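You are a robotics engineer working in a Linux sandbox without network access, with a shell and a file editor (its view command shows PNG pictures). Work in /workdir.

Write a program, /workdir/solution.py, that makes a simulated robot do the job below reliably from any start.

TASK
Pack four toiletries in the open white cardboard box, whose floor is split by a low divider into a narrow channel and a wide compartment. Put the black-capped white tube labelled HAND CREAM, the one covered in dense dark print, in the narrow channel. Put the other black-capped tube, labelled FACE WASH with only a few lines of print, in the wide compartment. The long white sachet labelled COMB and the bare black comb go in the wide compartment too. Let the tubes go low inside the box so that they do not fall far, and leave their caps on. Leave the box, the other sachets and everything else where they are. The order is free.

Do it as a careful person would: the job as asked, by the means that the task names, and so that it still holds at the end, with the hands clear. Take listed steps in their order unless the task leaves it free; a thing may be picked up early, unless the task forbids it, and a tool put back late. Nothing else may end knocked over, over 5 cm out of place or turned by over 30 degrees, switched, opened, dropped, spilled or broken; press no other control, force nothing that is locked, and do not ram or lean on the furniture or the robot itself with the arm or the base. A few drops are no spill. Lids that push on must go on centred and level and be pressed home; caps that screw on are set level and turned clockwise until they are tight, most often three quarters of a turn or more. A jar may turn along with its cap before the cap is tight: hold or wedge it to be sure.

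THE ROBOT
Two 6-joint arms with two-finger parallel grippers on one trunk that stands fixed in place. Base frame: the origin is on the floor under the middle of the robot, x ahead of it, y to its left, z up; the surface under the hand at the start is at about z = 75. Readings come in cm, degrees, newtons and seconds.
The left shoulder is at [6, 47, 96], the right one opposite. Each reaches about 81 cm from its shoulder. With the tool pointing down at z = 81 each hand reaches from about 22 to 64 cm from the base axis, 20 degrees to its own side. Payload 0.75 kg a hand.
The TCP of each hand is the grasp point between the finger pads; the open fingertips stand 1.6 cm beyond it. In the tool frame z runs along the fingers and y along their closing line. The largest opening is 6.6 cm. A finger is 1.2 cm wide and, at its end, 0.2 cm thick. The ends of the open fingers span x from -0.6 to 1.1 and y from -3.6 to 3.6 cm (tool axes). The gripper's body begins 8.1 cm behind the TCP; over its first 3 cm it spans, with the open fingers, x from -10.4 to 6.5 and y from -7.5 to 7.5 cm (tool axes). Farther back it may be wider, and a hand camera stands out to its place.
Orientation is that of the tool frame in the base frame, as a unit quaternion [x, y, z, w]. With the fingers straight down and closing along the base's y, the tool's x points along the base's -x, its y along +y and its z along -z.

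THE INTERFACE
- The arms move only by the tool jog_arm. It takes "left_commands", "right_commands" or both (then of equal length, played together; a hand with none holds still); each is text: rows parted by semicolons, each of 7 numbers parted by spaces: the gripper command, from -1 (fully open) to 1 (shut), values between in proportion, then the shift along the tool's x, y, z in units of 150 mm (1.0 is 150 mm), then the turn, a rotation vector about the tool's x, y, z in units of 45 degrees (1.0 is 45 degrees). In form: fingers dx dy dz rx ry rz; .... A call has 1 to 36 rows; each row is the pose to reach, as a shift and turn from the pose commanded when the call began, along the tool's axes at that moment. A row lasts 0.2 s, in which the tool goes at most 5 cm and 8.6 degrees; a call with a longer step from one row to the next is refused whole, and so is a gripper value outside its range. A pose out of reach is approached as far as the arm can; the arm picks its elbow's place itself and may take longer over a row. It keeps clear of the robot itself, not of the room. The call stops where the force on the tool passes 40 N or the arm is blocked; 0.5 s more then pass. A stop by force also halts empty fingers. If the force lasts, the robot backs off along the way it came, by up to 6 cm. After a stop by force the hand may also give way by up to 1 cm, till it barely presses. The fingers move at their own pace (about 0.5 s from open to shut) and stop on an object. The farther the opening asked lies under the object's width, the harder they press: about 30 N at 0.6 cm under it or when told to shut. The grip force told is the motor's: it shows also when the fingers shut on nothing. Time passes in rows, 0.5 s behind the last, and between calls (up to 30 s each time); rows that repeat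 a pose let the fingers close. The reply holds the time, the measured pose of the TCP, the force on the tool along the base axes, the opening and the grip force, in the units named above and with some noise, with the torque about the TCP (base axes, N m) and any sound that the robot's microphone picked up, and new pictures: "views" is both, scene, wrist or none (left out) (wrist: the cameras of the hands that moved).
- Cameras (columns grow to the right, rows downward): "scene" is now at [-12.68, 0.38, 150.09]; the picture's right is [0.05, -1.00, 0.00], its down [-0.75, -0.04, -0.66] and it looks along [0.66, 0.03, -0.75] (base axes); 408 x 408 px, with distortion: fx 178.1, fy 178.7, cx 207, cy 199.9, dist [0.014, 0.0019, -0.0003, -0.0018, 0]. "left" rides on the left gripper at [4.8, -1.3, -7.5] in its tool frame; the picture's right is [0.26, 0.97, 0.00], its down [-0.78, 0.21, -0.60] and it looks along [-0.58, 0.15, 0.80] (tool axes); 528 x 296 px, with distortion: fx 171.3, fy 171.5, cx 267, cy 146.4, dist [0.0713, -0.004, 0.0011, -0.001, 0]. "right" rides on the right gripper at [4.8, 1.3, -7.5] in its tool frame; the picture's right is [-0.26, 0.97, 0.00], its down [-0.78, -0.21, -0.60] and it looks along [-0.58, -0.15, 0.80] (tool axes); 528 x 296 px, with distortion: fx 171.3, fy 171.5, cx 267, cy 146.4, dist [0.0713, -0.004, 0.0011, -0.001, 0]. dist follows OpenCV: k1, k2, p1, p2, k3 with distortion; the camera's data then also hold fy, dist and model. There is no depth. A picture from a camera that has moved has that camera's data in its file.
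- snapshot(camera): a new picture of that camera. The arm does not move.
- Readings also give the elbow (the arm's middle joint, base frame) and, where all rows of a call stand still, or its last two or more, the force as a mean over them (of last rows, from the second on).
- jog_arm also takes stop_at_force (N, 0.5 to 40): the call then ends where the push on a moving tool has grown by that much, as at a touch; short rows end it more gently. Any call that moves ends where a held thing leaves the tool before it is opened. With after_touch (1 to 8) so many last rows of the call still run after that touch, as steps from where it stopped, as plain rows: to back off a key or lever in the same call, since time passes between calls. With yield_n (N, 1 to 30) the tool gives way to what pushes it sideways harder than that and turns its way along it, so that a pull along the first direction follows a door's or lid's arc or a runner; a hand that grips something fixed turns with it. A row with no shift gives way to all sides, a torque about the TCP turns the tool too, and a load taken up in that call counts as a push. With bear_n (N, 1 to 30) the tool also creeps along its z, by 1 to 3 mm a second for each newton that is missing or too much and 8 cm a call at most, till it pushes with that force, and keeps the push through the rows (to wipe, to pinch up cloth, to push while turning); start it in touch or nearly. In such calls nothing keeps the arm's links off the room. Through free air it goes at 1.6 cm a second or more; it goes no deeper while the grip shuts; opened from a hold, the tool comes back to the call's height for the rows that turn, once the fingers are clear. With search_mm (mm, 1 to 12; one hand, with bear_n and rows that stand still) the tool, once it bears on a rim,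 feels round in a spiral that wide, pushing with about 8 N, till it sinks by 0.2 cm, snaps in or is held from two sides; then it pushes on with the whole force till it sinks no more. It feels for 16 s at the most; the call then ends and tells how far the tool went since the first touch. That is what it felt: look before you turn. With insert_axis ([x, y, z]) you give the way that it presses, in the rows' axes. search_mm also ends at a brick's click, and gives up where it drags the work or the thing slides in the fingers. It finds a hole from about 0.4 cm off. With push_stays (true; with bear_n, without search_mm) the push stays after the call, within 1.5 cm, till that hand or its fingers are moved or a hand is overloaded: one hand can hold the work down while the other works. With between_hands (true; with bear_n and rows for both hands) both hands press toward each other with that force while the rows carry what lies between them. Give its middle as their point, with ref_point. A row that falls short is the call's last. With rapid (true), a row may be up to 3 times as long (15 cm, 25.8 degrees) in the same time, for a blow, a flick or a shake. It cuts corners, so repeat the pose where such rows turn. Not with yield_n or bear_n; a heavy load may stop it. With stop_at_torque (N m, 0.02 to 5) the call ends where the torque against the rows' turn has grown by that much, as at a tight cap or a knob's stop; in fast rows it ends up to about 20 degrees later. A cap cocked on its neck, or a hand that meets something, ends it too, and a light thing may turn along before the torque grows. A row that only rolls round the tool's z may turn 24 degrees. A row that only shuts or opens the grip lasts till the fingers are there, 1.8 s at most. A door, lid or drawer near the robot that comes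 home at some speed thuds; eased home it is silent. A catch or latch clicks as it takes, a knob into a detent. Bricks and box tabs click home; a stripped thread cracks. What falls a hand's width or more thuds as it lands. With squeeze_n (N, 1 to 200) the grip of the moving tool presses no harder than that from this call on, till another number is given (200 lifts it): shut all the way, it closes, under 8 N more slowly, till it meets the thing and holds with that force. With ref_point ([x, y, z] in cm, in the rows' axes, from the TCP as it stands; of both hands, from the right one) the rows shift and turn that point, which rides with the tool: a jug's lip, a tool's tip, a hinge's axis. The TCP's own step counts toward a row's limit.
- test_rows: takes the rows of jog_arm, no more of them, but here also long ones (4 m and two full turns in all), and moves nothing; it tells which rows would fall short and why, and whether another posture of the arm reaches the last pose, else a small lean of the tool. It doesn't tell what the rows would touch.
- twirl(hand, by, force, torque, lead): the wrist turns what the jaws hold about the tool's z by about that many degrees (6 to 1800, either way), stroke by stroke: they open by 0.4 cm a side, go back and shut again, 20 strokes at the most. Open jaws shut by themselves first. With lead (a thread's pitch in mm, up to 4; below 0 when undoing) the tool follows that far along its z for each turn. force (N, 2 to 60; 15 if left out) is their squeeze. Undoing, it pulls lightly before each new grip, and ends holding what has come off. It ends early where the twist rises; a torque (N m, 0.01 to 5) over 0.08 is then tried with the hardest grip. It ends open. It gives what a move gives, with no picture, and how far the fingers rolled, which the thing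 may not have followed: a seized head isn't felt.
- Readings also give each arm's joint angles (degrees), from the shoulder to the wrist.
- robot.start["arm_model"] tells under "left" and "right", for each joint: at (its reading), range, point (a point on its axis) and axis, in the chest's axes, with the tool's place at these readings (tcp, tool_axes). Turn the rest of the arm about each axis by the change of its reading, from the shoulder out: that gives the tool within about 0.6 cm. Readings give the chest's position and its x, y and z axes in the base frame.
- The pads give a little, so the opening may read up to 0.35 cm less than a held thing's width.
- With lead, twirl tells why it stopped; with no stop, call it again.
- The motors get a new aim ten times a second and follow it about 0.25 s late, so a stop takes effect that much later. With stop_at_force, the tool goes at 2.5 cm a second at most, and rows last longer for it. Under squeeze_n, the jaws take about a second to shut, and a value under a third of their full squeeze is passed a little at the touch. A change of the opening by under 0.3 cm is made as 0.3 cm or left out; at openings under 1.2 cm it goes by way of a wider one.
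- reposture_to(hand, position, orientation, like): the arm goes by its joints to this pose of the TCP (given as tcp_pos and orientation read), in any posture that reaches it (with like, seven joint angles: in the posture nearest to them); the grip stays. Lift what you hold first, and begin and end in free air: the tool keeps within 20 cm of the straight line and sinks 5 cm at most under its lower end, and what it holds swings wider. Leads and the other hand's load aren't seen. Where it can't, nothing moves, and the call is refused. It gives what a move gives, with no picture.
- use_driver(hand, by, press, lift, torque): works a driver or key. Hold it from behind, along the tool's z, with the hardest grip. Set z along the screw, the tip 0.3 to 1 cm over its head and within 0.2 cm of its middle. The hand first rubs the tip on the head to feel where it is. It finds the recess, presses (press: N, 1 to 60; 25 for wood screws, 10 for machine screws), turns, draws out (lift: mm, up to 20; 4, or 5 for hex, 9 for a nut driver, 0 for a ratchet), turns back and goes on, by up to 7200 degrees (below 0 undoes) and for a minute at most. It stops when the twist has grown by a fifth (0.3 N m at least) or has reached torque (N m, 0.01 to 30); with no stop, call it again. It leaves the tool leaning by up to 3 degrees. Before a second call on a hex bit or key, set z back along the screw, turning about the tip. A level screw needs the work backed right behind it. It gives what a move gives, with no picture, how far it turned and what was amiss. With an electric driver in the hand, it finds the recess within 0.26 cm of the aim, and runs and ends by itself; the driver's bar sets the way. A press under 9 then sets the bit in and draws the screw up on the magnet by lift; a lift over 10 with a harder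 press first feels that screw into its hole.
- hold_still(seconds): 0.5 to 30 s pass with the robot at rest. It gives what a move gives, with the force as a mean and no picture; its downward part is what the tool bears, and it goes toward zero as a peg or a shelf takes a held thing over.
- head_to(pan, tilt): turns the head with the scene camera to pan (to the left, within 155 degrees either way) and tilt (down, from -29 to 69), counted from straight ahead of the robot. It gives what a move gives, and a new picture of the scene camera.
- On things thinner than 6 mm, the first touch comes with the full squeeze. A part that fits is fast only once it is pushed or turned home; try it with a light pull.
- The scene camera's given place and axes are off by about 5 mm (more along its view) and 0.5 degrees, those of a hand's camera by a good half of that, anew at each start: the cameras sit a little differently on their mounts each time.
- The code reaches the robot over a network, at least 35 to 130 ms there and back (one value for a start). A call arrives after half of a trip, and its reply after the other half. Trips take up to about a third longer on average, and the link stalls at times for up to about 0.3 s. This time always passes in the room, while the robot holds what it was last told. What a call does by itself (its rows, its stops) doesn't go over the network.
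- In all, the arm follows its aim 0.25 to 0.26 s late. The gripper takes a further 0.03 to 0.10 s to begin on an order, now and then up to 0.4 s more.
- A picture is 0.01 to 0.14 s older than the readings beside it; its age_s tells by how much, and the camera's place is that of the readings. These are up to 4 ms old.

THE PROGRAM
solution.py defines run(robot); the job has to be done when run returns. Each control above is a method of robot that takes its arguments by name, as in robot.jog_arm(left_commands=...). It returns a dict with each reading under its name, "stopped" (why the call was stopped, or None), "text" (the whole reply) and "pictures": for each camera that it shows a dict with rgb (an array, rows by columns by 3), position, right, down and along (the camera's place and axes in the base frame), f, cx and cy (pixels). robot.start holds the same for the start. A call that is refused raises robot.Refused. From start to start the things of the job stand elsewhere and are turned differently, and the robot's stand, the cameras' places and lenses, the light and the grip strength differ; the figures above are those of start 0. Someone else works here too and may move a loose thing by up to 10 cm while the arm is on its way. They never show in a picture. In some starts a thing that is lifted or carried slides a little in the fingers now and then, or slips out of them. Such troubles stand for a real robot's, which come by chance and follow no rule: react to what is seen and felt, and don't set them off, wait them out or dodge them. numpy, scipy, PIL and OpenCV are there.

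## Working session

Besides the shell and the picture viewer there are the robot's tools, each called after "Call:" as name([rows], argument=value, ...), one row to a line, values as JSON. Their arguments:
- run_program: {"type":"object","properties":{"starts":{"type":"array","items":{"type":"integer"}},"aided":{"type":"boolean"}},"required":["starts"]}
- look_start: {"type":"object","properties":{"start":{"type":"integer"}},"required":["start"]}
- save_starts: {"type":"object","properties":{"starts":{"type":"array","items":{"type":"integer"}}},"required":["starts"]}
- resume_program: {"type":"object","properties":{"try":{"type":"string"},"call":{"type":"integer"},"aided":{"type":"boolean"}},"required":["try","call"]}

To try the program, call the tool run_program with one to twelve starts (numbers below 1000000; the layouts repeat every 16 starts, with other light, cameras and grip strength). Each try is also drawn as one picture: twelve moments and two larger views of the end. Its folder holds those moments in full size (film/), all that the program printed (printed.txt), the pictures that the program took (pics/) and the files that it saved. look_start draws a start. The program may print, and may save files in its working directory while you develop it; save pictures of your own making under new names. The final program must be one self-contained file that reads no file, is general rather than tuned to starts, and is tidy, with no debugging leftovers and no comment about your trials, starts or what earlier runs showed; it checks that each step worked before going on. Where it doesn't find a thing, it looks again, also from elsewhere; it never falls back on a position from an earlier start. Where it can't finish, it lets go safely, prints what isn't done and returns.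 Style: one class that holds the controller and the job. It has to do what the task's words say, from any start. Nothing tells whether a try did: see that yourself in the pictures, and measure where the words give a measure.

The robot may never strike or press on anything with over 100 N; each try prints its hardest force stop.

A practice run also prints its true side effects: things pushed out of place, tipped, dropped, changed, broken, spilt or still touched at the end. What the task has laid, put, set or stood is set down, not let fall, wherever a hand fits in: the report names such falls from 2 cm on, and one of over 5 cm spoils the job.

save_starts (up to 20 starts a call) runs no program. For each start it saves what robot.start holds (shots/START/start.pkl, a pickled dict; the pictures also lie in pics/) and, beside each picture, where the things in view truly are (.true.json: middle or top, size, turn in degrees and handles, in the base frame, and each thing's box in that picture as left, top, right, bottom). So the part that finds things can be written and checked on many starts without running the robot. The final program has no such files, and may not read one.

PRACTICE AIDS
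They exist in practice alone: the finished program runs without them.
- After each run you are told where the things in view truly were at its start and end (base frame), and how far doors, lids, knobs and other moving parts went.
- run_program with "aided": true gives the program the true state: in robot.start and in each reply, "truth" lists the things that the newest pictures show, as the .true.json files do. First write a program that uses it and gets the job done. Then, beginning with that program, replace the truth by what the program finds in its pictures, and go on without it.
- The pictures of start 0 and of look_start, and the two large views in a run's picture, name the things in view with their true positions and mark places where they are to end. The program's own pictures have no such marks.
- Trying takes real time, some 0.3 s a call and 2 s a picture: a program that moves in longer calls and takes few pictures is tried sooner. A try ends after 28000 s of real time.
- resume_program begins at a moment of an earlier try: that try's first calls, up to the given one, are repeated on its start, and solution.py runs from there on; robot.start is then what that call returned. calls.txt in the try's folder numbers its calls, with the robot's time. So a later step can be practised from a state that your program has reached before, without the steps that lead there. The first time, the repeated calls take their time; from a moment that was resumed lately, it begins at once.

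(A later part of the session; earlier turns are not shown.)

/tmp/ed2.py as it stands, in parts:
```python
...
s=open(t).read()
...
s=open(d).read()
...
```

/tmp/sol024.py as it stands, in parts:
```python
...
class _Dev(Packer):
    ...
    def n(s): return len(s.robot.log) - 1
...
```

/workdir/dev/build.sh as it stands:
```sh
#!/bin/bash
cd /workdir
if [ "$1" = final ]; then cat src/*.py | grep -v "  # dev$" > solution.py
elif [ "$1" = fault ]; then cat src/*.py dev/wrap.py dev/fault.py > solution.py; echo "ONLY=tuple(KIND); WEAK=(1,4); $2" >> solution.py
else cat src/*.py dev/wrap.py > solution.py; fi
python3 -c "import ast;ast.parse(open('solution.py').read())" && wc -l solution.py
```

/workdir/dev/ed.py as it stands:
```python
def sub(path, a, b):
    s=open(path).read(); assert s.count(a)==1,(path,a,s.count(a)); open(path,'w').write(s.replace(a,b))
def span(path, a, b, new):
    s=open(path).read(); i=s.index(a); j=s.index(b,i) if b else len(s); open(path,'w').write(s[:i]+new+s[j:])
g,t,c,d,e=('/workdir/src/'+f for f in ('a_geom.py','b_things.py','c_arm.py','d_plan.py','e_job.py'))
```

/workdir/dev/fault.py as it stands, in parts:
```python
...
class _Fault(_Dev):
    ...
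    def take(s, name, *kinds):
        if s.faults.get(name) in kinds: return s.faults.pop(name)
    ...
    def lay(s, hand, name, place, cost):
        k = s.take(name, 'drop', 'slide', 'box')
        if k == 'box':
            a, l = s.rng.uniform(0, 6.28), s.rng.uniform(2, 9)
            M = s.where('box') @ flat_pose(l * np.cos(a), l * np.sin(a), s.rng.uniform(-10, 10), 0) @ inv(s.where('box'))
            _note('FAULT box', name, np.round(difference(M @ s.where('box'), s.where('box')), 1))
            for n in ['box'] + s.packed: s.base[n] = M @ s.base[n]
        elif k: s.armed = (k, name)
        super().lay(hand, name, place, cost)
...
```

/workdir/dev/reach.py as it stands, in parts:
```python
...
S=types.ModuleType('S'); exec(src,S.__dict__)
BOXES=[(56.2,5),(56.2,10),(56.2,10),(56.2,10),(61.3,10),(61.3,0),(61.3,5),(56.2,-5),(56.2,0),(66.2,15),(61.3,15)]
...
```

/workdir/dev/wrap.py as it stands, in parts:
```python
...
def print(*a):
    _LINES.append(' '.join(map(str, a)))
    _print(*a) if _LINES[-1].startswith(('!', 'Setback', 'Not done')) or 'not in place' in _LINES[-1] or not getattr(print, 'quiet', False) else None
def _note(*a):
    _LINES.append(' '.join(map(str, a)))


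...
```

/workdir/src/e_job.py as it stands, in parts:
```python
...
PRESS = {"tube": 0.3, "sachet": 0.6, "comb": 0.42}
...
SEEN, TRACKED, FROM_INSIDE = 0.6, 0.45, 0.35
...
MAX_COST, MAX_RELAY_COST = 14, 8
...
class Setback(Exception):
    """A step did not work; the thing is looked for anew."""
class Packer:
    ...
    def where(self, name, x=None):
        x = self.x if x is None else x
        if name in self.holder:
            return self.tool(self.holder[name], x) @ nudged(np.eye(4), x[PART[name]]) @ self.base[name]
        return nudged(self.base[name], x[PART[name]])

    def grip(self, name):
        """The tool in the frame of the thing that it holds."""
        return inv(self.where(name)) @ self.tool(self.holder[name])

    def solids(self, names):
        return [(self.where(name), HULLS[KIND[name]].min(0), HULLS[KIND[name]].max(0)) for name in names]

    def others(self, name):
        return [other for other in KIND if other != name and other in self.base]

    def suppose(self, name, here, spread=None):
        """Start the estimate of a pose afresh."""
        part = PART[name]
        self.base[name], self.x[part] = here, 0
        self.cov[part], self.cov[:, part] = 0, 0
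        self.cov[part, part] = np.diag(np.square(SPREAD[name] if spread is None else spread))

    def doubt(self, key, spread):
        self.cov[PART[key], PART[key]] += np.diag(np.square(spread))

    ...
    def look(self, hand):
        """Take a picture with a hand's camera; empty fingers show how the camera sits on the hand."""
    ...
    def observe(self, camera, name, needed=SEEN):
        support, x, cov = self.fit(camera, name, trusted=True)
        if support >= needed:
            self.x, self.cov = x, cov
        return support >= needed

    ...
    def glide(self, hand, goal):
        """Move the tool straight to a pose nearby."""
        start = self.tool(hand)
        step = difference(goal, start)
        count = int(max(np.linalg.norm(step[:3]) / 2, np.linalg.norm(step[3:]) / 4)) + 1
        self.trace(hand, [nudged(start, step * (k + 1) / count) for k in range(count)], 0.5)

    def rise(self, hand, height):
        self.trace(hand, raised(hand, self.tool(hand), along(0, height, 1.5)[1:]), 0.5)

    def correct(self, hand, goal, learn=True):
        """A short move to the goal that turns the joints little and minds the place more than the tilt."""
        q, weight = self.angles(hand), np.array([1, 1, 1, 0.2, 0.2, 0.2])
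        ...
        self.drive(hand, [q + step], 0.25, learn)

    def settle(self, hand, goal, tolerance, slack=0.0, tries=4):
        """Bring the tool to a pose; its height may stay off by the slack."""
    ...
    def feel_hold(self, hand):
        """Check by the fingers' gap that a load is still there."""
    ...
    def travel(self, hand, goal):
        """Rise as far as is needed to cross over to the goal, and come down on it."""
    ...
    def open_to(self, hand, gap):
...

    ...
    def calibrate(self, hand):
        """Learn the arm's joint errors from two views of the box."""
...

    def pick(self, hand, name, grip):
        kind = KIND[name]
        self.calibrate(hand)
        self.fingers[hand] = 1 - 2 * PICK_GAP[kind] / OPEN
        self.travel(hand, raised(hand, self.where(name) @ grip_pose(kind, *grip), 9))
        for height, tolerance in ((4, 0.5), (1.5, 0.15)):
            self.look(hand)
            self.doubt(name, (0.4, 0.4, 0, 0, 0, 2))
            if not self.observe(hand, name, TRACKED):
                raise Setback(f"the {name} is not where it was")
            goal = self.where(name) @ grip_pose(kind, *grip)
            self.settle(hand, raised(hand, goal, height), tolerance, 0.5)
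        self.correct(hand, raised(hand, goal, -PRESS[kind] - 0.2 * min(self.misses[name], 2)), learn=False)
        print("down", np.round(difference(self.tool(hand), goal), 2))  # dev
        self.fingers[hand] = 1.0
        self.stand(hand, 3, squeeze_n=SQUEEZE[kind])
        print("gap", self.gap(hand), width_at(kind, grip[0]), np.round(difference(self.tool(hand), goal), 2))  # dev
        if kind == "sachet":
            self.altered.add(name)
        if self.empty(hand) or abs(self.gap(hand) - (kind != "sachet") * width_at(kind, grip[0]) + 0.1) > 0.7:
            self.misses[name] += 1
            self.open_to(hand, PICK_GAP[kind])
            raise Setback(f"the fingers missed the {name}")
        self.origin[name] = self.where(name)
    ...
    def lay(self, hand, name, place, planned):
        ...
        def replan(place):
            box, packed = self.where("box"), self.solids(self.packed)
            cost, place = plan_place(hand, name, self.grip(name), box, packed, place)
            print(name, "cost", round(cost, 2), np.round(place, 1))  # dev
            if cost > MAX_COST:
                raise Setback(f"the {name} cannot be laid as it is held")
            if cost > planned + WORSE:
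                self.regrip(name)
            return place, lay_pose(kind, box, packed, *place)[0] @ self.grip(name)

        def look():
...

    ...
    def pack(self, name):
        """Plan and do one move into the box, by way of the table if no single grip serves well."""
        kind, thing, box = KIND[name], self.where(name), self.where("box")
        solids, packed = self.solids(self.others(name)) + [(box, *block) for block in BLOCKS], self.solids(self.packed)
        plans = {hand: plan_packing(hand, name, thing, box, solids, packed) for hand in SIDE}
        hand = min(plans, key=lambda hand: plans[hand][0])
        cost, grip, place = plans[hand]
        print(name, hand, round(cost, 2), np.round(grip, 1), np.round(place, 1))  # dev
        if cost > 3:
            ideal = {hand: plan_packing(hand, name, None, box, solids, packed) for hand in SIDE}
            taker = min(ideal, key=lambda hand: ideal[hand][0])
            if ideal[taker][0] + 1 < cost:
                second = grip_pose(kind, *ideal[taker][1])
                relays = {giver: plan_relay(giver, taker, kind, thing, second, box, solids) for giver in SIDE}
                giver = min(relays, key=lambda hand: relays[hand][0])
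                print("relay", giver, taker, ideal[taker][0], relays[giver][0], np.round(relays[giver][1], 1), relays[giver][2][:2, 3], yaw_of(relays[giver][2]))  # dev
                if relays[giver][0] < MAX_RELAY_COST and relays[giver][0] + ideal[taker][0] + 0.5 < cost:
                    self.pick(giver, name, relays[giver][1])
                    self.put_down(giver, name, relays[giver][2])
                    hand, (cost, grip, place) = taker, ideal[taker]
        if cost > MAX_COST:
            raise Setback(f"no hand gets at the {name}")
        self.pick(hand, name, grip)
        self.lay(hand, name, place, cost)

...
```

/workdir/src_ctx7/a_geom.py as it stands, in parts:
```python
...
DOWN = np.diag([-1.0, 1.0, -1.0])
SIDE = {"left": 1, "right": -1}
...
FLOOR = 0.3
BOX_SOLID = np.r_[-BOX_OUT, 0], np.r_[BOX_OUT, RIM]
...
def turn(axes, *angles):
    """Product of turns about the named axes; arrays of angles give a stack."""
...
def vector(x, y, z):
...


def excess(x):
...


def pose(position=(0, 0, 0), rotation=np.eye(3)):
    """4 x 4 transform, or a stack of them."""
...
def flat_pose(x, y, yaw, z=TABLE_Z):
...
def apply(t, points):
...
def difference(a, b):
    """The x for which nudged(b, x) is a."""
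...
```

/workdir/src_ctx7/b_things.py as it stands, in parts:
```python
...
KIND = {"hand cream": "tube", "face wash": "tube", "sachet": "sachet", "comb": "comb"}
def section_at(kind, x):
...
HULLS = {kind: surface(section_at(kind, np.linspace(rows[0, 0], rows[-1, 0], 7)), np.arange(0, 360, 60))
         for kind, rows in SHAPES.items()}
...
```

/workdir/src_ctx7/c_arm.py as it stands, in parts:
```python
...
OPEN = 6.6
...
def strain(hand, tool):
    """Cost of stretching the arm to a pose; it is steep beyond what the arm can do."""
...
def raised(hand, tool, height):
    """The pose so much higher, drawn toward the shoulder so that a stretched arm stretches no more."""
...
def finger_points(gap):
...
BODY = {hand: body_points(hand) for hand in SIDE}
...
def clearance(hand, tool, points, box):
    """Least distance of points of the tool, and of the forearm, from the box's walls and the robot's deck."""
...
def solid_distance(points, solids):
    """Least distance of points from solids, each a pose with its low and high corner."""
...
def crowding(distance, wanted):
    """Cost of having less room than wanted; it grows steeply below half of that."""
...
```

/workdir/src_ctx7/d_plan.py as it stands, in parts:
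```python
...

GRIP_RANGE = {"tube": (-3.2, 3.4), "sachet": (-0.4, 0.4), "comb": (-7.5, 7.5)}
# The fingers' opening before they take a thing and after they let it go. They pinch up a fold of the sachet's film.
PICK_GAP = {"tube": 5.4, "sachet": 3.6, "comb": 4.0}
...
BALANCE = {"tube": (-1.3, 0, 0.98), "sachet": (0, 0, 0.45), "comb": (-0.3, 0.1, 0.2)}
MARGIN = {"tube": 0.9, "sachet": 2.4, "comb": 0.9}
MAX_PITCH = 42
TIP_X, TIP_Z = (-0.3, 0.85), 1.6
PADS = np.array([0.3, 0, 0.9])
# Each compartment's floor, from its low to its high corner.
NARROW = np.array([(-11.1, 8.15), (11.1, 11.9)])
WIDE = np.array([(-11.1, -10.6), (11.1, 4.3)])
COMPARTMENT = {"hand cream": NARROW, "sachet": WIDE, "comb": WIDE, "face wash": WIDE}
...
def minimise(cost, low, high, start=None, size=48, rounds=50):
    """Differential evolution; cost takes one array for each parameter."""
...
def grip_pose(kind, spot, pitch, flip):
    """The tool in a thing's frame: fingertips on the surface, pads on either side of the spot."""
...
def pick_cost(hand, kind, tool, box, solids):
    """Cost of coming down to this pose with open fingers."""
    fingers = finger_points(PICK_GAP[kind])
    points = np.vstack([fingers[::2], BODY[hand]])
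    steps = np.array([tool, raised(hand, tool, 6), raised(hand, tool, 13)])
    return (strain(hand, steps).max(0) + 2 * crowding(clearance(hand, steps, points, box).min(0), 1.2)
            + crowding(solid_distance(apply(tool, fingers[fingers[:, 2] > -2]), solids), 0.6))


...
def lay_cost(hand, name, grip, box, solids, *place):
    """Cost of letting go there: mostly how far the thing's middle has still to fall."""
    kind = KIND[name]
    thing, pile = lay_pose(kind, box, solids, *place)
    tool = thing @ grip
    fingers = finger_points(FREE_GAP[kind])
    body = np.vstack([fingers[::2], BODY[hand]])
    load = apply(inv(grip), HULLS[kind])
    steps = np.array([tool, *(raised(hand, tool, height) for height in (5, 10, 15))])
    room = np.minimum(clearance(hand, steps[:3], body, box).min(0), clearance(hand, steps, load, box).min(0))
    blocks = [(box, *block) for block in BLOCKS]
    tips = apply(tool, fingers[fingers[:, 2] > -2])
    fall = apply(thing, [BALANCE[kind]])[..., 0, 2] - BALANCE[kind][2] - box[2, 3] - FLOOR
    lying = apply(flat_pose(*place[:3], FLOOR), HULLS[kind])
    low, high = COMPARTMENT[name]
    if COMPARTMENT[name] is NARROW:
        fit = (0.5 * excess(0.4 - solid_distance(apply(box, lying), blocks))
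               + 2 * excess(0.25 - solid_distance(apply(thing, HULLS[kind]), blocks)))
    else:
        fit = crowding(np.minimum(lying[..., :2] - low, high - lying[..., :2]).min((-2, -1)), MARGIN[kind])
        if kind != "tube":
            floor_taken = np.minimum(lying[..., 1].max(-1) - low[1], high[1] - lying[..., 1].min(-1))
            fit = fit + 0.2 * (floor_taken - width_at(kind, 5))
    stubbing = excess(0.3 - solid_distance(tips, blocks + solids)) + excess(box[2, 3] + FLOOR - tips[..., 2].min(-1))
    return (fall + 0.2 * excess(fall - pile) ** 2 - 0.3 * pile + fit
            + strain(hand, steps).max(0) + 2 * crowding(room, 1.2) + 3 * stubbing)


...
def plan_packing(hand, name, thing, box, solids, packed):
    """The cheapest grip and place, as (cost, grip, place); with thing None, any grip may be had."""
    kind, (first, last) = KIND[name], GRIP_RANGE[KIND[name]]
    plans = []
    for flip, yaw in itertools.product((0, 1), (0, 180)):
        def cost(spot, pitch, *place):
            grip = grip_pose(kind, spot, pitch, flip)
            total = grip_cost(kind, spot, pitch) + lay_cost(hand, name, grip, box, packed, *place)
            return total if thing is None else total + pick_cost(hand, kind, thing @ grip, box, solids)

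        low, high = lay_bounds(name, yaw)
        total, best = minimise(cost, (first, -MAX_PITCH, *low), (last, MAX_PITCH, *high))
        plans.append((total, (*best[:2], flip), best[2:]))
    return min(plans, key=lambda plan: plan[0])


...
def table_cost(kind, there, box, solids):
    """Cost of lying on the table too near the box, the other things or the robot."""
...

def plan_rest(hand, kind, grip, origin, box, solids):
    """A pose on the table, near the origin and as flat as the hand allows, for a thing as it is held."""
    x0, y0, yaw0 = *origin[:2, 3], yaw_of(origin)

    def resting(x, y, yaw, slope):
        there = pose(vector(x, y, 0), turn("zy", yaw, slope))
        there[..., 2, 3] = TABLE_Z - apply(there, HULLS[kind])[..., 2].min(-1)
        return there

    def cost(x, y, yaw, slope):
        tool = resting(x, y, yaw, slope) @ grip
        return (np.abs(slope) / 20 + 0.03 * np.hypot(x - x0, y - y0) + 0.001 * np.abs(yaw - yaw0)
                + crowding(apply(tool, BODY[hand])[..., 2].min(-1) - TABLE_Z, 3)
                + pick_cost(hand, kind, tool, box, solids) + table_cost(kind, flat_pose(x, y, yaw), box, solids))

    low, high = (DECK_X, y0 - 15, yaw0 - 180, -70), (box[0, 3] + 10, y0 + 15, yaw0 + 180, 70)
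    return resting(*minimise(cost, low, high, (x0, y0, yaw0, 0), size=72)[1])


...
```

```bash
cd /workdir && python3 - <<'E'
import sys; sys.path.insert(0,'dev')
from ed import *
sub(d,'GRIP_RANGE = {"tube": (-3.2, 3.4)','GRIP_RANGE = {"tube": (-3.2, 3.5)')
sub(d,'MAX_PITCH = 42\n','MAX_PITCH = 42\nPITCH_BANDS = ((-MAX_PITCH, -10), (-20, 20), (10, MAX_PITCH))\n# How high over the floor the underside of a leaning thing may be at its middle when it is let go.\nMAX_FALL = 4.7\n')
sub(d,'''    fingers = finger_points(PICK_GAP[kind])
    points = np.vstack([fingers[::2], BODY[hand]])
    steps = np.array([tool, raised(hand, tool, 6), raised(hand, tool, 13)])
    return (strain(hand, steps).max(0) + 2 * crowding(clearance(hand, steps, points, box).min(0), 1.2)
            + crowding(solid_distance(apply(tool, fingers[fingers[:, 2] > -2]), solids), 0.6))
''','''    fingers = finger_points(PICK_GAP[kind])
    points, low_points = np.vstack([fingers[::2], BODY[hand]]), np.vstack([fingers[fingers[:, 2] > -2], BODY[hand]])
    steps = np.array([tool, raised(hand, tool, 6), raised(hand, tool, 13)])
    return (strain(hand, steps).max(0) + 2 * crowding(clearance(hand, steps, points, box).min(0), 1.2)
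            + crowding(solid_distance(apply(tool, low_points), solids), 0.6))
''')
sub(d,'''    return (fall + 0.2 * excess(fall - pile) ** 2 - 0.3 * pile + fit
''','''    too_high = excess(thing[..., 2, 3] - box[2, 3] - FLOOR - MAX_FALL)
    return (fall + 0.2 * excess(fall - pile) ** 2 - 0.3 * pile + 2.5 * np.tanh(1.5 * too_high) + fit
''')
sub(d,'''    for flip, yaw in itertools.product((0, 1), (0, 180)):
        def cost(spot, pitch, *place):''','''    for flip, yaw, (least, most) in itertools.product((0, 1), (0, 180), PITCH_BANDS):
        def cost(spot, pitch, *place):''')
sub(d,'minimise(cost, (first, -MAX_PITCH, *low), (last, MAX_PITCH, *high))','minimise(cost, (first, least, *low), (last, most, *high))')
sub(d,'''def plan_rest(''','''def rake_pose(kind, across, pitch, flip):
    """The tool in a thing's frame: both fingertips so far beside its middle line, and down to their first touch."""
    x, y, z, half_width, half_height, _ = section_at(kind, BALANCE[kind][0])
    tool = pose(vector(x, across, 0), turn("zy", 90 + 180 * flip, -pitch) @ DOWN) @ pose((-np.mean(TIP_X), 0, -TIP_Z))
    points = apply(tool, finger_points(PICK_GAP[kind]))
    bulge = np.sqrt(excess(1 - ((points[..., 1] - y) / half_width) ** 2))
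    tool[..., 2, 3] += (z * (bulge > 0) + half_height * bulge - points[..., 2]).max(-1)
    return tool


def plan_raking(hand, kind, thing, box, solids):
    """A touch with which to draw a thing sideways to where it can be gripped, as (cost, touch, pose)."""
    grips = [grip_pose(kind, 0, 0, flip) for flip in (0, 1)]
    plans = []
    for side, flip in itertools.product((-1, 1), (0, 1)):
        def raking(behind, pitch, way):
            return rake_pose(kind, -side * behind, pitch, flip), thing @ pose(vector(0, side * way, 0))

        def cost(behind, pitch, way):
            touch, there = raking(behind, pitch, way)
            gripping = [pick_cost(taker, kind, there @ grip, box, solids) for taker in SIDE for grip in grips]
            return (0.5 * apply(touch, [(0, 0, TIP_Z)])[..., 0, 2] + 0.1 * behind + 0.05 * np.abs(way - 9)
                    + pick_cost(hand, kind, thing @ touch, box, solids) + table_cost(kind, there, box, solids)
                    + pick_cost(hand, kind, there @ touch, box, solids) + np.min(gripping, 0))

        total, best = minimise(cost, (0.5, -MAX_PITCH, 3), (4.5, MAX_PITCH, 14))
        plans.append((total, *raking(*best)))
    return min(plans, key=lambda plan: plan[0])


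def plan_rest(''')
span(e,'    def pick(self, hand, name, grip):','        self.fingers[hand] = 1.0\n','''    def reach_for(self, hand, name, touch):
        """Bring open fingers down to a pose given in the thing's frame, watching the thing on the way."""
        kind = KIND[name]
        self.calibrate(hand)
        self.fingers[hand] = 1 - 2 * PICK_GAP[kind] / OPEN
        self.travel(hand, raised(hand, self.where(name) @ touch, 9))
        for height, tolerance in ((4, 0.5), (1.5, 0.15)):
            self.look(hand)
            self.doubt(name, (0.4, 0.4, 0, 0, 0, 2))
            if not self.observe(hand, name, TRACKED):
                raise Setback(f"the {name} is not where it was")
            goal = self.where(name) @ touch
            self.settle(hand, raised(hand, goal, height), tolerance, 0.5)
        self.correct(hand, raised(hand, goal, -PRESS[kind] - 0.2 * min(self.misses[name], 2)), learn=False)
        print("down", np.round(difference(self.tool(hand), goal), 2))  # dev

    def rake(self, name):
        """Draw a thing that lies too near the box or the robot for a grip into the open."""
        plans = {hand: plan_raking(hand, KIND[name], self.where(name), self.where("box"),
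                                   self.solids(self.others(name))) for hand in SIDE}
        hand = min(plans, key=lambda hand: plans[hand][0])
        cost, touch, there = plans[hand]
        print("rake", hand, round(cost, 2), np.round(touch[:3, 3], 1), np.round(touch[:3, 2], 2), np.round(there[:2, 3], 1))  # dev
        if cost > MAX_RELAY_COST:
            raise Setback(f"no hand gets at the {name}")
        self.reach_for(hand, name, touch)
        self.glide(hand, raised(hand, there @ touch, -PRESS[KIND[name]]))
        self.suppose(name, there)
        self.rise(hand, 6)

    def pick(self, hand, name, grip):
        kind = KIND[name]
        self.reach_for(hand, name, grip_pose(kind, *grip))
''')
sub(e,'np.round(difference(self.tool(hand), goal), 2))  # dev\n        if kind == "sachet"','np.round(difference(self.tool(hand), self.where(name) @ grip_pose(kind, *grip)), 2))  # dev\n        if kind == "sachet"')
sub(e,'''        if cost > MAX_COST:
            raise Setback(f"no hand gets at the {name}")
        self.pick(hand, name, grip)''','''        if cost > MAX_COST:
            raise Setback(f"no hand gets the {name} into the box")
        self.pick(hand, name, grip)''')
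sub(e,'''                    hand, (cost, grip, place) = taker, ideal[taker]
''','''                    hand, (cost, grip, place) = taker, ideal[taker]
                elif cost > MAX_COST > ideal[taker][0]:
                    self.rake(name)
                    raise Setback(f"the {name} had to be drawn into the open")
''')
sub('dev/fault.py',"""        k = s.take(name, 'drop', 'slide', 'box')
""","""        k = s.take(name, 'drop', 'slide', 'box', 'beside')
        if k == 'beside':
            box = s.where('box')
            for _ in range(3000):
                T = box @ flat_pose(-11.7 - s.rng.uniform(2.5, 7), s.rng.uniform(-13, 13), s.rng.choice([90, -90]) + s.rng.uniform(-20, 20), 0)
                goal = raised(hand, T @ s.grip(name), 7.5)
                if (solid_distance(apply(T, HULLS[KIND[name]]), s.solids(s.others(name)) + [(box, *BOX_SOLID)]) > .6 and strain(hand, goal) < .3
                        and clearance(hand, goal, np.vstack([finger_points(5), BODY[hand]]), box) > .3):
                    s.travel(hand, raised(hand, goal, 5)); s.settle(hand, goal, .4); _note('FAULT beside', name, s.n(), np.round(T[:2, 3], 1))
                    s.open_to(hand, 4.2); s.open_to(hand, 4.2); s.open_to(hand, 0); s.rise(hand, 5); s.feel_hold(hand)
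            k = None
""")
E
sed -n '/def pack/,/def let_go/p' src/e_job.py | cut -c1-130; export OMP_NUM_THREADS=1 OPENBLAS_NUM_THREADS=1; L="[(61.3,0),(61.0,0.3),(61.6,-0.3),(61.3,-5),(66.2,5),(56.2,-5),(56.2,0),(56.2,10),(61.3,5),(66.2,15),(66.2,-10),(66.2,10)]"; time (python3 dev/stands.py 0 "$L" > /tmp/r1.txt & python3 dev/stands.py 1 "$L" > /tmp/r2.txt; wait); sort -k1,1n -k2,2n /tmp/r[12].txt
```

```text
    def pack(self, name):
        """Plan and do one move into the box, by way of the table if no single grip serves well."""
        kind, thing, box = KIND[name], self.where(name), self.where("box")
        solids, packed = self.solids(self.others(name)) + [(box, *block) for block in BLOCKS], self.solids(self.packed)
        plans = {hand: plan_packing(hand, name, thing, box, solids, packed) for hand in SIDE}
        hand = min(plans, key=lambda hand: plans[hand][0])
        cost, grip, place = plans[hand]
        print(name, hand, round(cost, 2), np.round(grip, 1), np.round(place, 1))  # dev
        if cost > 3:
            ideal = {hand: plan_packing(hand, name, None, box, solids, packed) for hand in SIDE}
            taker = min(ideal, key=lambda hand: ideal[hand][0])
            if ideal[taker][0] + 1 < cost:
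                second = grip_pose(kind, *ideal[taker][1])
                relays = {giver: plan_relay(giver, taker, kind, thing, second, box, solids) for giver in SIDE}
                giver = min(relays, key=lambda hand: relays[hand][0])
                print("relay", giver, taker, ideal[taker][0], relays[giver][0], np.round(relays[giver][1], 1), relays[giver][2][:2
                if relays[giver][0] < MAX_RELAY_COST and relays[giver][0] + ideal[taker][0] + 0.5 < cost:
                    self.pick(giver, name, relays[giver][1])
                    self.put_down(giver, name, relays[giver][2])
                    hand, (cost, grip, place) = taker, ideal[taker]
                elif cost > MAX_COST > ideal[taker][0]:
                    self.rake(name)
                    raise Setback(f"the {name} had to be drawn into the open")
        if cost > MAX_COST:
            raise Setback(f"no hand gets the {name} into the box")
        self.pick(hand, name, grip)
        self.lay(hand, name, place, cost)

    def let_go(self):
56.2  -5 hand lr c3.3 f2.5 g3.3,7 y-1 s-24 r35 l0.0 | sach r c0.5 f0.1 | comb r c1.0 f0.4 | face r c0.4 f0.2
56.2   0 hand l c3.4 f2.2 g3.5,14 y0 s-21 r20 l0.0 | sach r c0.9 f0.2 | comb r c1.5 f0.9 | face r c0.6 f-0.0
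56.2  10 hand l c2.6 f2.2 g3.5,3 y1 s-22 r20 l0.0 | sach l c0.6 f0.1 | comb rl c1.0 f0.1 | face l c0.1 f-0.1
61.0   0 hand l c6.5 f4.0 g3.5,6 y-0 s-44 r17 l0.0 | sach r c2.7 f1.2 | comb r c3.3 f1.1 | face r c1.7 f0.0
61.3  -5 hand lr c9.3 f4.7 g3.5,-4 y1 s-54 r35 l0.0 | sach r c1.0 f0.1 | comb r c1.7 f0.9 | face r c0.8 f-0.0
61.3   0 hand l c7.1 f4.5 g3.5,2 y-0 s-51 r17 l0.0 | sach r c2.8 f1.2 | comb r c3.3 f1.0 | face r c1.9 f0.3
61.3   5 hand l c3.4 f2.2 g3.4,13 y1 s-22 r19 l0.0 | sach l c2.0 f1.0 | comb rl c2.2 f0.9 | face l c1.5 f0.4
61.6   0 hand l c8.7 f4.5 g3.5,2 y-0 s-51 r16 l0.0 | sach r c2.7 f1.2 | comb r c3.3 f1.1 | face l c2.1 f1.4
66.2 -10 hand lr c12.7 f5.6 g3.5,-6 y1 s-60 r35 l0.6 | sach r c1.5 f0.3 | comb r c2.2 f0.4 | face r c1.2 f0.8
66.2   5 hand l c7.8 f4.5 g3.5,2 y0 s-51 r17 l0.0 | sach l c9.9 f4.4 | comb rl c5.3 f2.3 | face l c3.6 f1.9
66.2  10 hand l c3.9 f2.3 g3.5,14 y-1 s-22 r19 l0.0 | sach l c3.0 f1.3 | comb rl c2.6 f1.0 | face l c1.6 f0.7
66.2  15 hand l c2.8 f2.2 g3.5,13 y1 s-21 r20 l0.0 | sach l c1.5 f0.5 | comb rl c1.7 f0.3 | face l c1.2 f0.7
real	6m13.320s
user	12m7.030s
sys	0m10.901s
```

```bash
cd /workdir && python3 - <<'E'
import sys; sys.path.insert(0,'dev')
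from ed import *
sub(d,'''    fingers = finger_points(PICK_GAP[kind])
    points, low_points = np.vstack([fingers[::2], BODY[hand]]), np.vstack([fingers[fingers[:, 2] > -2], BODY[hand]])
''','''    fingers, body = finger_points(PICK_GAP[kind]), BODY[hand]
    points = np.vstack([fingers[::2], body])
    jutting = np.vstack([fingers[fingers[:, 2] > -2], body[np.abs(body[:, 0]) > 6.2]])
''')
sub(d,'apply(tool, low_points)','apply(tool, jutting)')
sub(d,'PITCH_BANDS = ((-MAX_PITCH, -10), (-20, 20), (10, MAX_PITCH))\n','')
sub(d,'''    plans = []
    for flip, yaw, (least, most) in itertools.product((0, 1), (0, 180), PITCH_BANDS):''','''    pitch_limits = (20, MAX_PITCH) if COMPARTMENT[name] is NARROW else (MAX_PITCH,)
    plans = []
    for flip, yaw, limit in itertools.product((0, 1), (0, 180), pitch_limits):''')
sub(d,'minimise(cost, (first, least, *low), (last, most, *high))','minimise(cost, (first, -limit, *low), (last, limit, *high))')
E
cat > /tmp/rk.py <<'E'
import sys,numpy as np,time
sys.path.insert(0,'/workdir/dev')
from reach import S,BOXES
np.set_printoptions(suppress=True,linewidth=200)
for seed in range(int(sys.argv[1]),30,2):
    r=np.random.default_rng(seed); bx,by=BOXES[r.integers(len(BOXES))]; box=S.flat_pose(bx,by,-3); kind=('tube','sachet','comb')[seed%3]
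    while True:
        dist=r.uniform(1.5,7.5); yaw=r.choice([90,-90])+r.uniform(-25,25)
        T=box@S.flat_pose(-11.7-dist,r.uniform(-13,13),yaw,0) if seed<22 else box@S.flat_pose(r.uniform(-10,5),-15.7-dist,yaw+90,0) if seed<26 else S.flat_pose(17.5+dist,r.uniform(-10,20),yaw)
        p=S.apply(T,S.HULLS[kind])
        if S.solid_distance(p,[(box,*S.BOX_SOLID)])>.1 and p[:,0].min()>17.6: break
    t=time.time(); P={h:S.plan_raking(h,kind,T,box,[]) for h in S.SIDE}; h=min(P,key=lambda h:P[h][0]); c,touch,there=P[h]
    print(seed,kind,'d %.1f yaw %.0f'%(dist,yaw),np.round(T[:2,3]),h,'cost %.1f'%c,'tip',np.round(S.apply(touch,[(.27,0,1.6)])[0,1:],1),'axis',np.round(touch[1:3,2],2),'to',np.round(there[:2,3]),'%.0fs'%(time.time()-t),flush=True)
E
export OMP_NUM_THREADS=1 OPENBLAS_NUM_THREADS=1; L="[(61.3,0),(61.0,0.3),(61.6,-0.3),(61.3,-5),(66.2,5),(56.2,-5)]"; time (python3 dev/stands.py 0 "$L" > /tmp/r1.txt & python3 dev/stands.py 1 "$L" > /tmp/r2.txt; wait); sort -k1,1n -k2,2n /tmp/r[12].txt; (python3 /tmp/rk.py 0 > /tmp/r1.txt & python3 /tmp/rk.py 1 > /tmp/r2.txt; wait); sort -n /tmp/r[12].txt
```

```text
56.2  -5 hand lr c3.2 f2.5 g3.5,8 y-1 s-24 r35 l0.0 | sach r c0.5 f0.1 | comb r c0.9 f0.4 | face r c0.4 f-0.1
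61.0   0 hand l c6.5 f4.0 g3.5,6 y-0 s-44 r17 l0.0 | sach r c2.7 f1.1 | comb r c3.3 f1.1 | face l c1.7 f0.9
61.3  -5 hand lr c9.3 f4.7 g3.5,-4 y1 s-54 r35 l0.0 | sach r c1.0 f0.2 | comb r c1.8 f0.9 | face r c0.7 f-0.0
61.3   0 hand l c7.1 f4.5 g3.5,2 y-0 s-51 r17 l0.0 | sach r c2.7 f1.2 | comb r c3.7 f1.2 | face r c1.8 f0.5
61.6   0 hand l c8.6 f4.5 g3.5,2 y0 s-52 r16 l0.0 | sach r c2.7 f1.2 | comb r c3.3 f1.1 | face r c2.1 f0.8
66.2   5 hand l c7.8 f4.5 g3.5,2 y0 s-51 r17 l0.0 | sach l c9.5 f4.3 | comb rl c4.9 f2.3 | face l c3.6 f2.0
0 tube d 6.4 yaw -85 [48. 22.] left cost 0.4 tip [3.1 0.2] axis [ 0.39 -0.92] to [39. 22.] 6s
1 sachet d 7.2 yaw -108 [43. 13.] left cost 0.4 tip [3.7 0.2] axis [ 0.42 -0.91] to [35. 16.] 7s
2 comb d 3.3 yaw 106 [51.  5.] left cost 0.3 tip [-1.5  0.4] axis [-0.67 -0.74] to [42.  3.] 7s
3 tube d 2.9 yaw 105 [42.  3.] left cost 1.3 tip [-0.5  2.3] axis [-0.52 -0.86] to [35.  1.] 7s
4 sachet d 5.1 yaw 105 [ 39. -13.] right cost 0.7 tip [-0.5  1.1] axis [-0.32 -0.95] to [ 33. -14.] 7s
5 comb d 6.3 yaw -89 [ 38. -10.] right cost 0.3 tip [0.5 0.5] axis [ 0.16 -0.99] to [29. -9.] 7s
6 tube d 3.6 yaw -97 [46.  8.] left cost 1.0 tip [1.8 1.7] axis [ 0.57 -0.82] to [37.  9.] 7s
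7 sachet d 6.9 yaw -76 [42.  9.] left cost 0.4 tip [3.3 0.3] axis [ 0.35 -0.94] to [34.  7.] 7s
8 comb d 7.4 yaw 81 [37.  3.] left cost 0.3 tip [-0.5  0.4] axis [-0.08 -1.  ] to [29.  5.] 7s
9 tube d 3.2 yaw -85 [47. 18.] left cost 1.0 tip [1.8 1.7] axis [ 0.57 -0.82] to [38. 18.] 7s
10 sachet d 4.6 yaw 99 [40. 10.] left cost 0.6 tip [-0.5  1.1] axis [-0.32 -0.95] to [33.  9.] 7s
11 comb d 4.5 yaw 95 [39. -1.] left cost 0.4 tip [-1.6  0.2] axis [-0.43 -0.9 ] to [34. -2.] 7s
12 tube d 7.2 yaw 74 [42. -2.] right cost 0.3 tip [-2.9  0.1] axis [-0.25 -0.97] to [33.  1.] 7s
13 sachet d 6.6 yaw -74 [48. 10.] left cost 0.4 tip [3.7 0.2] axis [ 0.41 -0.91] to [39.  8.] 7s
14 comb d 3.7 yaw -80 [41. 20.] left cost 0.4 tip [1.7 0.3] axis [ 0.5  -0.86] to [35. 19.] 7s
15 tube d 6.4 yaw -98 [43.  4.] left cost 0.4 tip [3.5 0.3] axis [ 0.47 -0.88] to [34.  6.] 7s
16 sachet d 5.7 yaw -80 [45. 13.] left cost 0.5 tip [3.8 0.3] axis [ 0.51 -0.86] to [36. 12.] 7s
17 comb d 2.5 yaw -87 [42. -3.] left cost 0.5 tip [0.5 0.7] axis [ 0.56 -0.83] to [33. -3.] 7s
18 tube d 5.8 yaw 79 [48.  5.] left cost 0.4 tip [-3.6  0.3] axis [-0.5  -0.86] to [39.  7.] 7s
19 sachet d 7.1 yaw 79 [42. -5.] right cost 0.4 tip [-3.3  0.3] axis [-0.34 -0.94] to [33. -3.] 7s
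20 comb d 4.3 yaw 71 [50. 16.] left cost 0.3 tip [-0.5  0.6] axis [-0.4  -0.91] to [42. 20.] 7s
21 tube d 5.1 yaw -80 [39.  0.] left cost 0.7 tip [3.5 0.4] axis [ 0.5  -0.87] to [33. -1.] 6s
22 sachet d 6.3 yaw 86 [ 47. -22.] right cost 0.4 tip [-3.8  0.3] axis [-0.47 -0.88] to [ 46. -30.] 6s
23 comb d 5.3 yaw -109 [ 47. -16.] right cost 0.2 tip [1.8 0.2] axis [ 0.36 -0.93] to [ 44. -24.] 7s
24 tube d 3.9 yaw 94 [58. -9.] right cost 1.8 tip [-0.5  2.4] axis [-0.67 -0.74] to [ 58. -23.] 7s
25 sachet d 7.0 yaw 104 [ 52. -22.] right cost 0.4 tip [-3.7  0.3] axis [-0.44 -0.9 ] to [ 54. -31.] 7s
26 comb d 6.4 yaw 97 [24. -5.] right cost 0.2 tip [0.6 0.3] axis [-0.11 -0.99] to [33. -4.] 7s
27 tube d 7.1 yaw 66 [25. -4.] right cost 0.5 tip [2.8 0.2] axis [ 0.41 -0.91] to [33. -8.] 7s
28 sachet d 6.8 yaw -77 [24. -9.] right cost 0.5 tip [-3.3  0.2] axis [-0.28 -0.96] to [32. -7.] 6s
29 comb d 4.5 yaw 91 [22. -2.] right cost 0.2 tip [1.8 0.2] axis [ 0.28 -0.96] to [31. -2.] 7s
real	1m17.793s
user	2m26.459s
sys	0m2.951s
```

```bash
cd /workdir && python3 - <<'E'
import sys; sys.path.insert(0,'dev')
from ed import *
sub(d,'+ 0.1 * behind +','+ 0.03 * behind +')
E
dev/build.sh && timeout 550 python3 dev/fake.py | tail -3; dev/build.sh fault "COUNT=4; KINDS=('beside',)"
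```

```text
1725 solution.py
120 calls
1787 solution.py
```

Call:
run_program(starts=[141,142,144,147,150,153], aided=true)

```text
start 141: the program ran to its end; ended at 500 s after 244 calls; force stops 0; side effects: none; picture: runs/036_start141/film.png
truly, at the start (base frame, cm): hand cream tube middle [27.0, 25.0, 75.9], turned -90.0 degrees; narrow box compartment top [56.7, 19.9, 75.3], turned -93.0 degrees; face wash tube middle [37.0, 14.1, 75.9], turned -92.0 degrees; comb sachet middle [32.0, 3.0, 75.5], turned 0.0 degrees; comb middle [42.1, -20.3, 75.2], turned 121.0 degrees; tube cap middle [21.8, 25.0, 76.3], turned -90.0 degrees; tube cap middle [42.2, 13.9, 76.3], turned -92.0 degrees; white box middle [56.3, 10.0, 82.5], turned -93.0 degrees
truly, at the end (base frame, cm): hand cream tube middle [55.0, 19.9, 76.3], turned 92.0 degrees; narrow box compartment top [56.7, 19.9, 75.3], turned -93.0 degrees; face wash tube middle [55.0, 7.8, 76.7], turned 179.0 degrees; wide box compartment top [56.1, 6.8, 75.3], turned -93.0 degrees; comb sachet middle [55.9, 10.0, 75.7]; comb middle [56.8, 1.6, 75.6], turned -94.0 degrees
! faults {'comb': 'beside', 'face wash': 'beside', 'sachet': 'beside', 'hand cream': 'beside'}
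Setback: the hand cream slipped out.
Setback: the sachet slipped out.
Setback: the comb slipped out.
Setback: the face wash slipped out.

start 142: the program ran to its end; ended at 492 s after 229 calls; force stops 0; side effects: none; picture: runs/036_start142/film.png
truly, at the start (base frame, cm): hand cream tube middle [32.0, 30.0, 75.9], turned -90.0 degrees; face wash tube middle [42.0, 19.1, 75.9], turned -92.0 degrees; comb sachet middle [37.0, 8.0, 75.5], turned 0.0 degrees; comb middle [47.2, -14.2, 75.2], turned -12.0 degrees; tube cap middle [26.8, 30.0, 76.3], turned -90.0 degrees; tube cap middle [47.2, 18.9, 76.3], turned -92.0 degrees; white box middle [61.3, 15.0, 82.5], turned -93.0 degrees
truly, at the end (base frame, cm): hand cream tube middle [64.8, 25.0, 76.3], turned -93.0 degrees; narrow box compartment top [61.6, 25.0, 75.3], turned -93.0 degrees; face wash tube middle [61.4, 10.6, 76.6], turned -144.0 degrees; wide box compartment top [61.0, 11.9, 75.3], turned -93.0 degrees; comb sachet middle [62.2, 14.0, 75.7]; comb middle [60.4, 16.6, 76.0], turned -92.0 degrees
! faults {'comb': 'beside', 'face wash': 'beside', 'hand cream': 'beside', 'sachet': 'beside'}
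Setback: the hand cream slipped out.
Setback: the sachet slipped out.
Setback: the sachet had to be drawn into the open.
Setback: the comb slipped out.
Setback: the face wash slipped out.

start 144: the program ran to its end; ended at 710 s after 296 calls; force stops 0; side effects: none; picture: runs/036_start144/film.png
truly, at the start (base frame, cm): hand cream tube middle [27.0, 20.0, 75.9], turned -90.0 degrees; face wash tube middle [37.0, 9.1, 75.9], turned -92.0 degrees; comb sachet middle [32.0, -2.0, 75.5], turned 0.0 degrees; comb middle [36.9, -24.6, 75.2], turned -7.0 degrees; tube cap middle [21.8, 20.0, 76.3], turned -90.0 degrees; tube cap middle [42.2, 8.9, 76.3], turned -92.0 degrees; white box middle [56.2, 5.0, 82.5], turned -93.0 degrees
truly, at the end (base frame, cm): hand cream tube middle [54.1, 14.9, 76.3], turned -89.0 degrees; narrow box compartment top [56.7, 14.9, 75.3], turned -93.0 degrees; face wash tube middle [58.5, 2.5, 76.6], turned -151.0 degrees; wide box compartment top [56.1, 1.8, 75.3], turned -93.0 degrees; comb sachet middle [56.3, 5.1, 75.7]; comb middle [56.1, 6.9, 76.1], turned -94.0 degrees
! faults {'sachet': 'beside', 'comb': 'beside', 'face wash': 'beside', 'hand cream': 'beside'}
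Setback: the hand cream slipped out.
Setback: the hand cream is not where it was.
Setback: the hand cream is not where it was.
Setback: the hand cream is not where it was.
Setback: the sachet slipped out.
Setback: the comb slipped out.
Setback: the face wash slipped out.
Setback: the hand cream is not where it was.
Setback: the hand cream is not where it was.
Setback: the hand cream is not where it was.
Setback: the hand cream is not where it was.
Setback: the hand cream is not where it was.

start 147: the program ran to its end; ended at 438 s after 205 calls; force stops 0; side effects: none; picture: runs/036_start147/film.png
truly, at the start (base frame, cm): hand cream tube middle [32.0, 15.0, 75.9], turned -90.0 degrees; face wash tube middle [42.0, 4.1, 75.9], turned -92.0 degrees; comb sachet middle [37.0, -7.0, 75.5], turned 0.0 degrees; comb middle [44.4, -28.0, 75.2], turned -113.0 degrees; tube cap middle [26.8, 15.0, 76.3], turned -90.0 degrees; tube cap middle [47.2, 3.9, 76.3], turned -92.0 degrees
truly, at the end (base frame, cm): hand cream tube middle [63.2, 9.9, 76.3], turned -93.0 degrees; narrow box compartment top [61.7, 9.9, 75.3], turned -93.0 degrees; face wash tube middle [61.5, 0.9, 76.8], turned 68.0 degrees; wide box compartment top [61.1, -3.2, 75.3], turned -93.0 degrees; comb sachet middle [61.6, -0.3, 75.7]; comb middle [62.1, -2.0, 76.2], turned 91.0 degrees
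! faults {'comb': 'beside', 'face wash': 'beside', 'sachet': 'beside', 'hand cream': 'beside'}
Setback: the hand cream slipped out.
Setback: the sachet slipped out.
Setback: the comb slipped out.
Setback: the face wash slipped out.

start 150: the program ran to its end; ended at 479 s after 232 calls; force stops 0; side effects: none; picture: runs/036_start150/film.png
truly, at the start (base frame, cm): hand cream tube middle [27.0, 10.0, 75.9], turned -90.0 degrees; face wash tube middle [37.0, -0.9, 75.9], turned -92.0 degrees; wide box compartment top [56.1, -8.2, 75.3], turned -93.0 degrees; comb sachet middle [32.0, -12.0, 75.5], turned 0.0 degrees; comb middle [41.4, -27.5, 75.2], turned 108.0 degrees; tube cap middle [21.8, 10.0, 76.3], turned -90.0 degrees; tube cap middle [42.2, -1.1, 76.3], turned -92.0 degrees; white box middle [56.2, -5.0, 82.5], turned -93.0 degrees
truly, at the end (base frame, cm): hand cream tube middle [54.6, 5.3, 76.3], turned -86.0 degrees; face wash tube middle [54.0, -7.0, 76.3], turned 107.0 degrees; comb sachet middle [54.9, -11.2, 76.0]; comb middle [57.3, -3.1, 75.6], turned -92.0 degrees
! faults {'sachet': 'beside', 'face wash': 'beside', 'hand cream': 'beside', 'comb': 'beside'}
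Setback: the hand cream slipped out.
Setback: the sachet slipped out.
Setback: the comb slipped out.
Setback: the face wash slipped out.

start 153: the program ran to its end; ended at 440 s after 214 calls; force stops 0; side effects: none; picture: runs/036_start153/film.png
truly, at the start (base frame, cm): hand cream tube middle [27.0, 15.0, 75.9], turned -90.0 degrees; face wash tube middle [37.0, 4.1, 75.9], turned -92.0 degrees; comb sachet middle [32.0, -7.0, 75.5], turned 0.0 degrees; comb middle [39.1, -29.4, 75.2], turned 29.0 degrees; tube cap middle [21.8, 15.0, 76.3], turned -90.0 degrees; tube cap middle [42.2, 3.9, 76.3], turned -92.0 degrees; white box middle [56.2, 0.0, 82.5], turned -93.0 degrees
truly, at the end (base frame, cm): face wash tube middle [57.9, -1.9, 76.7], turned -42.0 degrees; comb sachet middle [57.3, -7.3, 76.0]
! faults {'comb': 'beside', 'hand cream': 'beside', 'face wash': 'beside', 'sachet': 'beside'}
Setback: the hand cream slipped out.
Setback: the sachet slipped out.
Setback: the comb slipped out.
Setback: the face wash slipped out.
```

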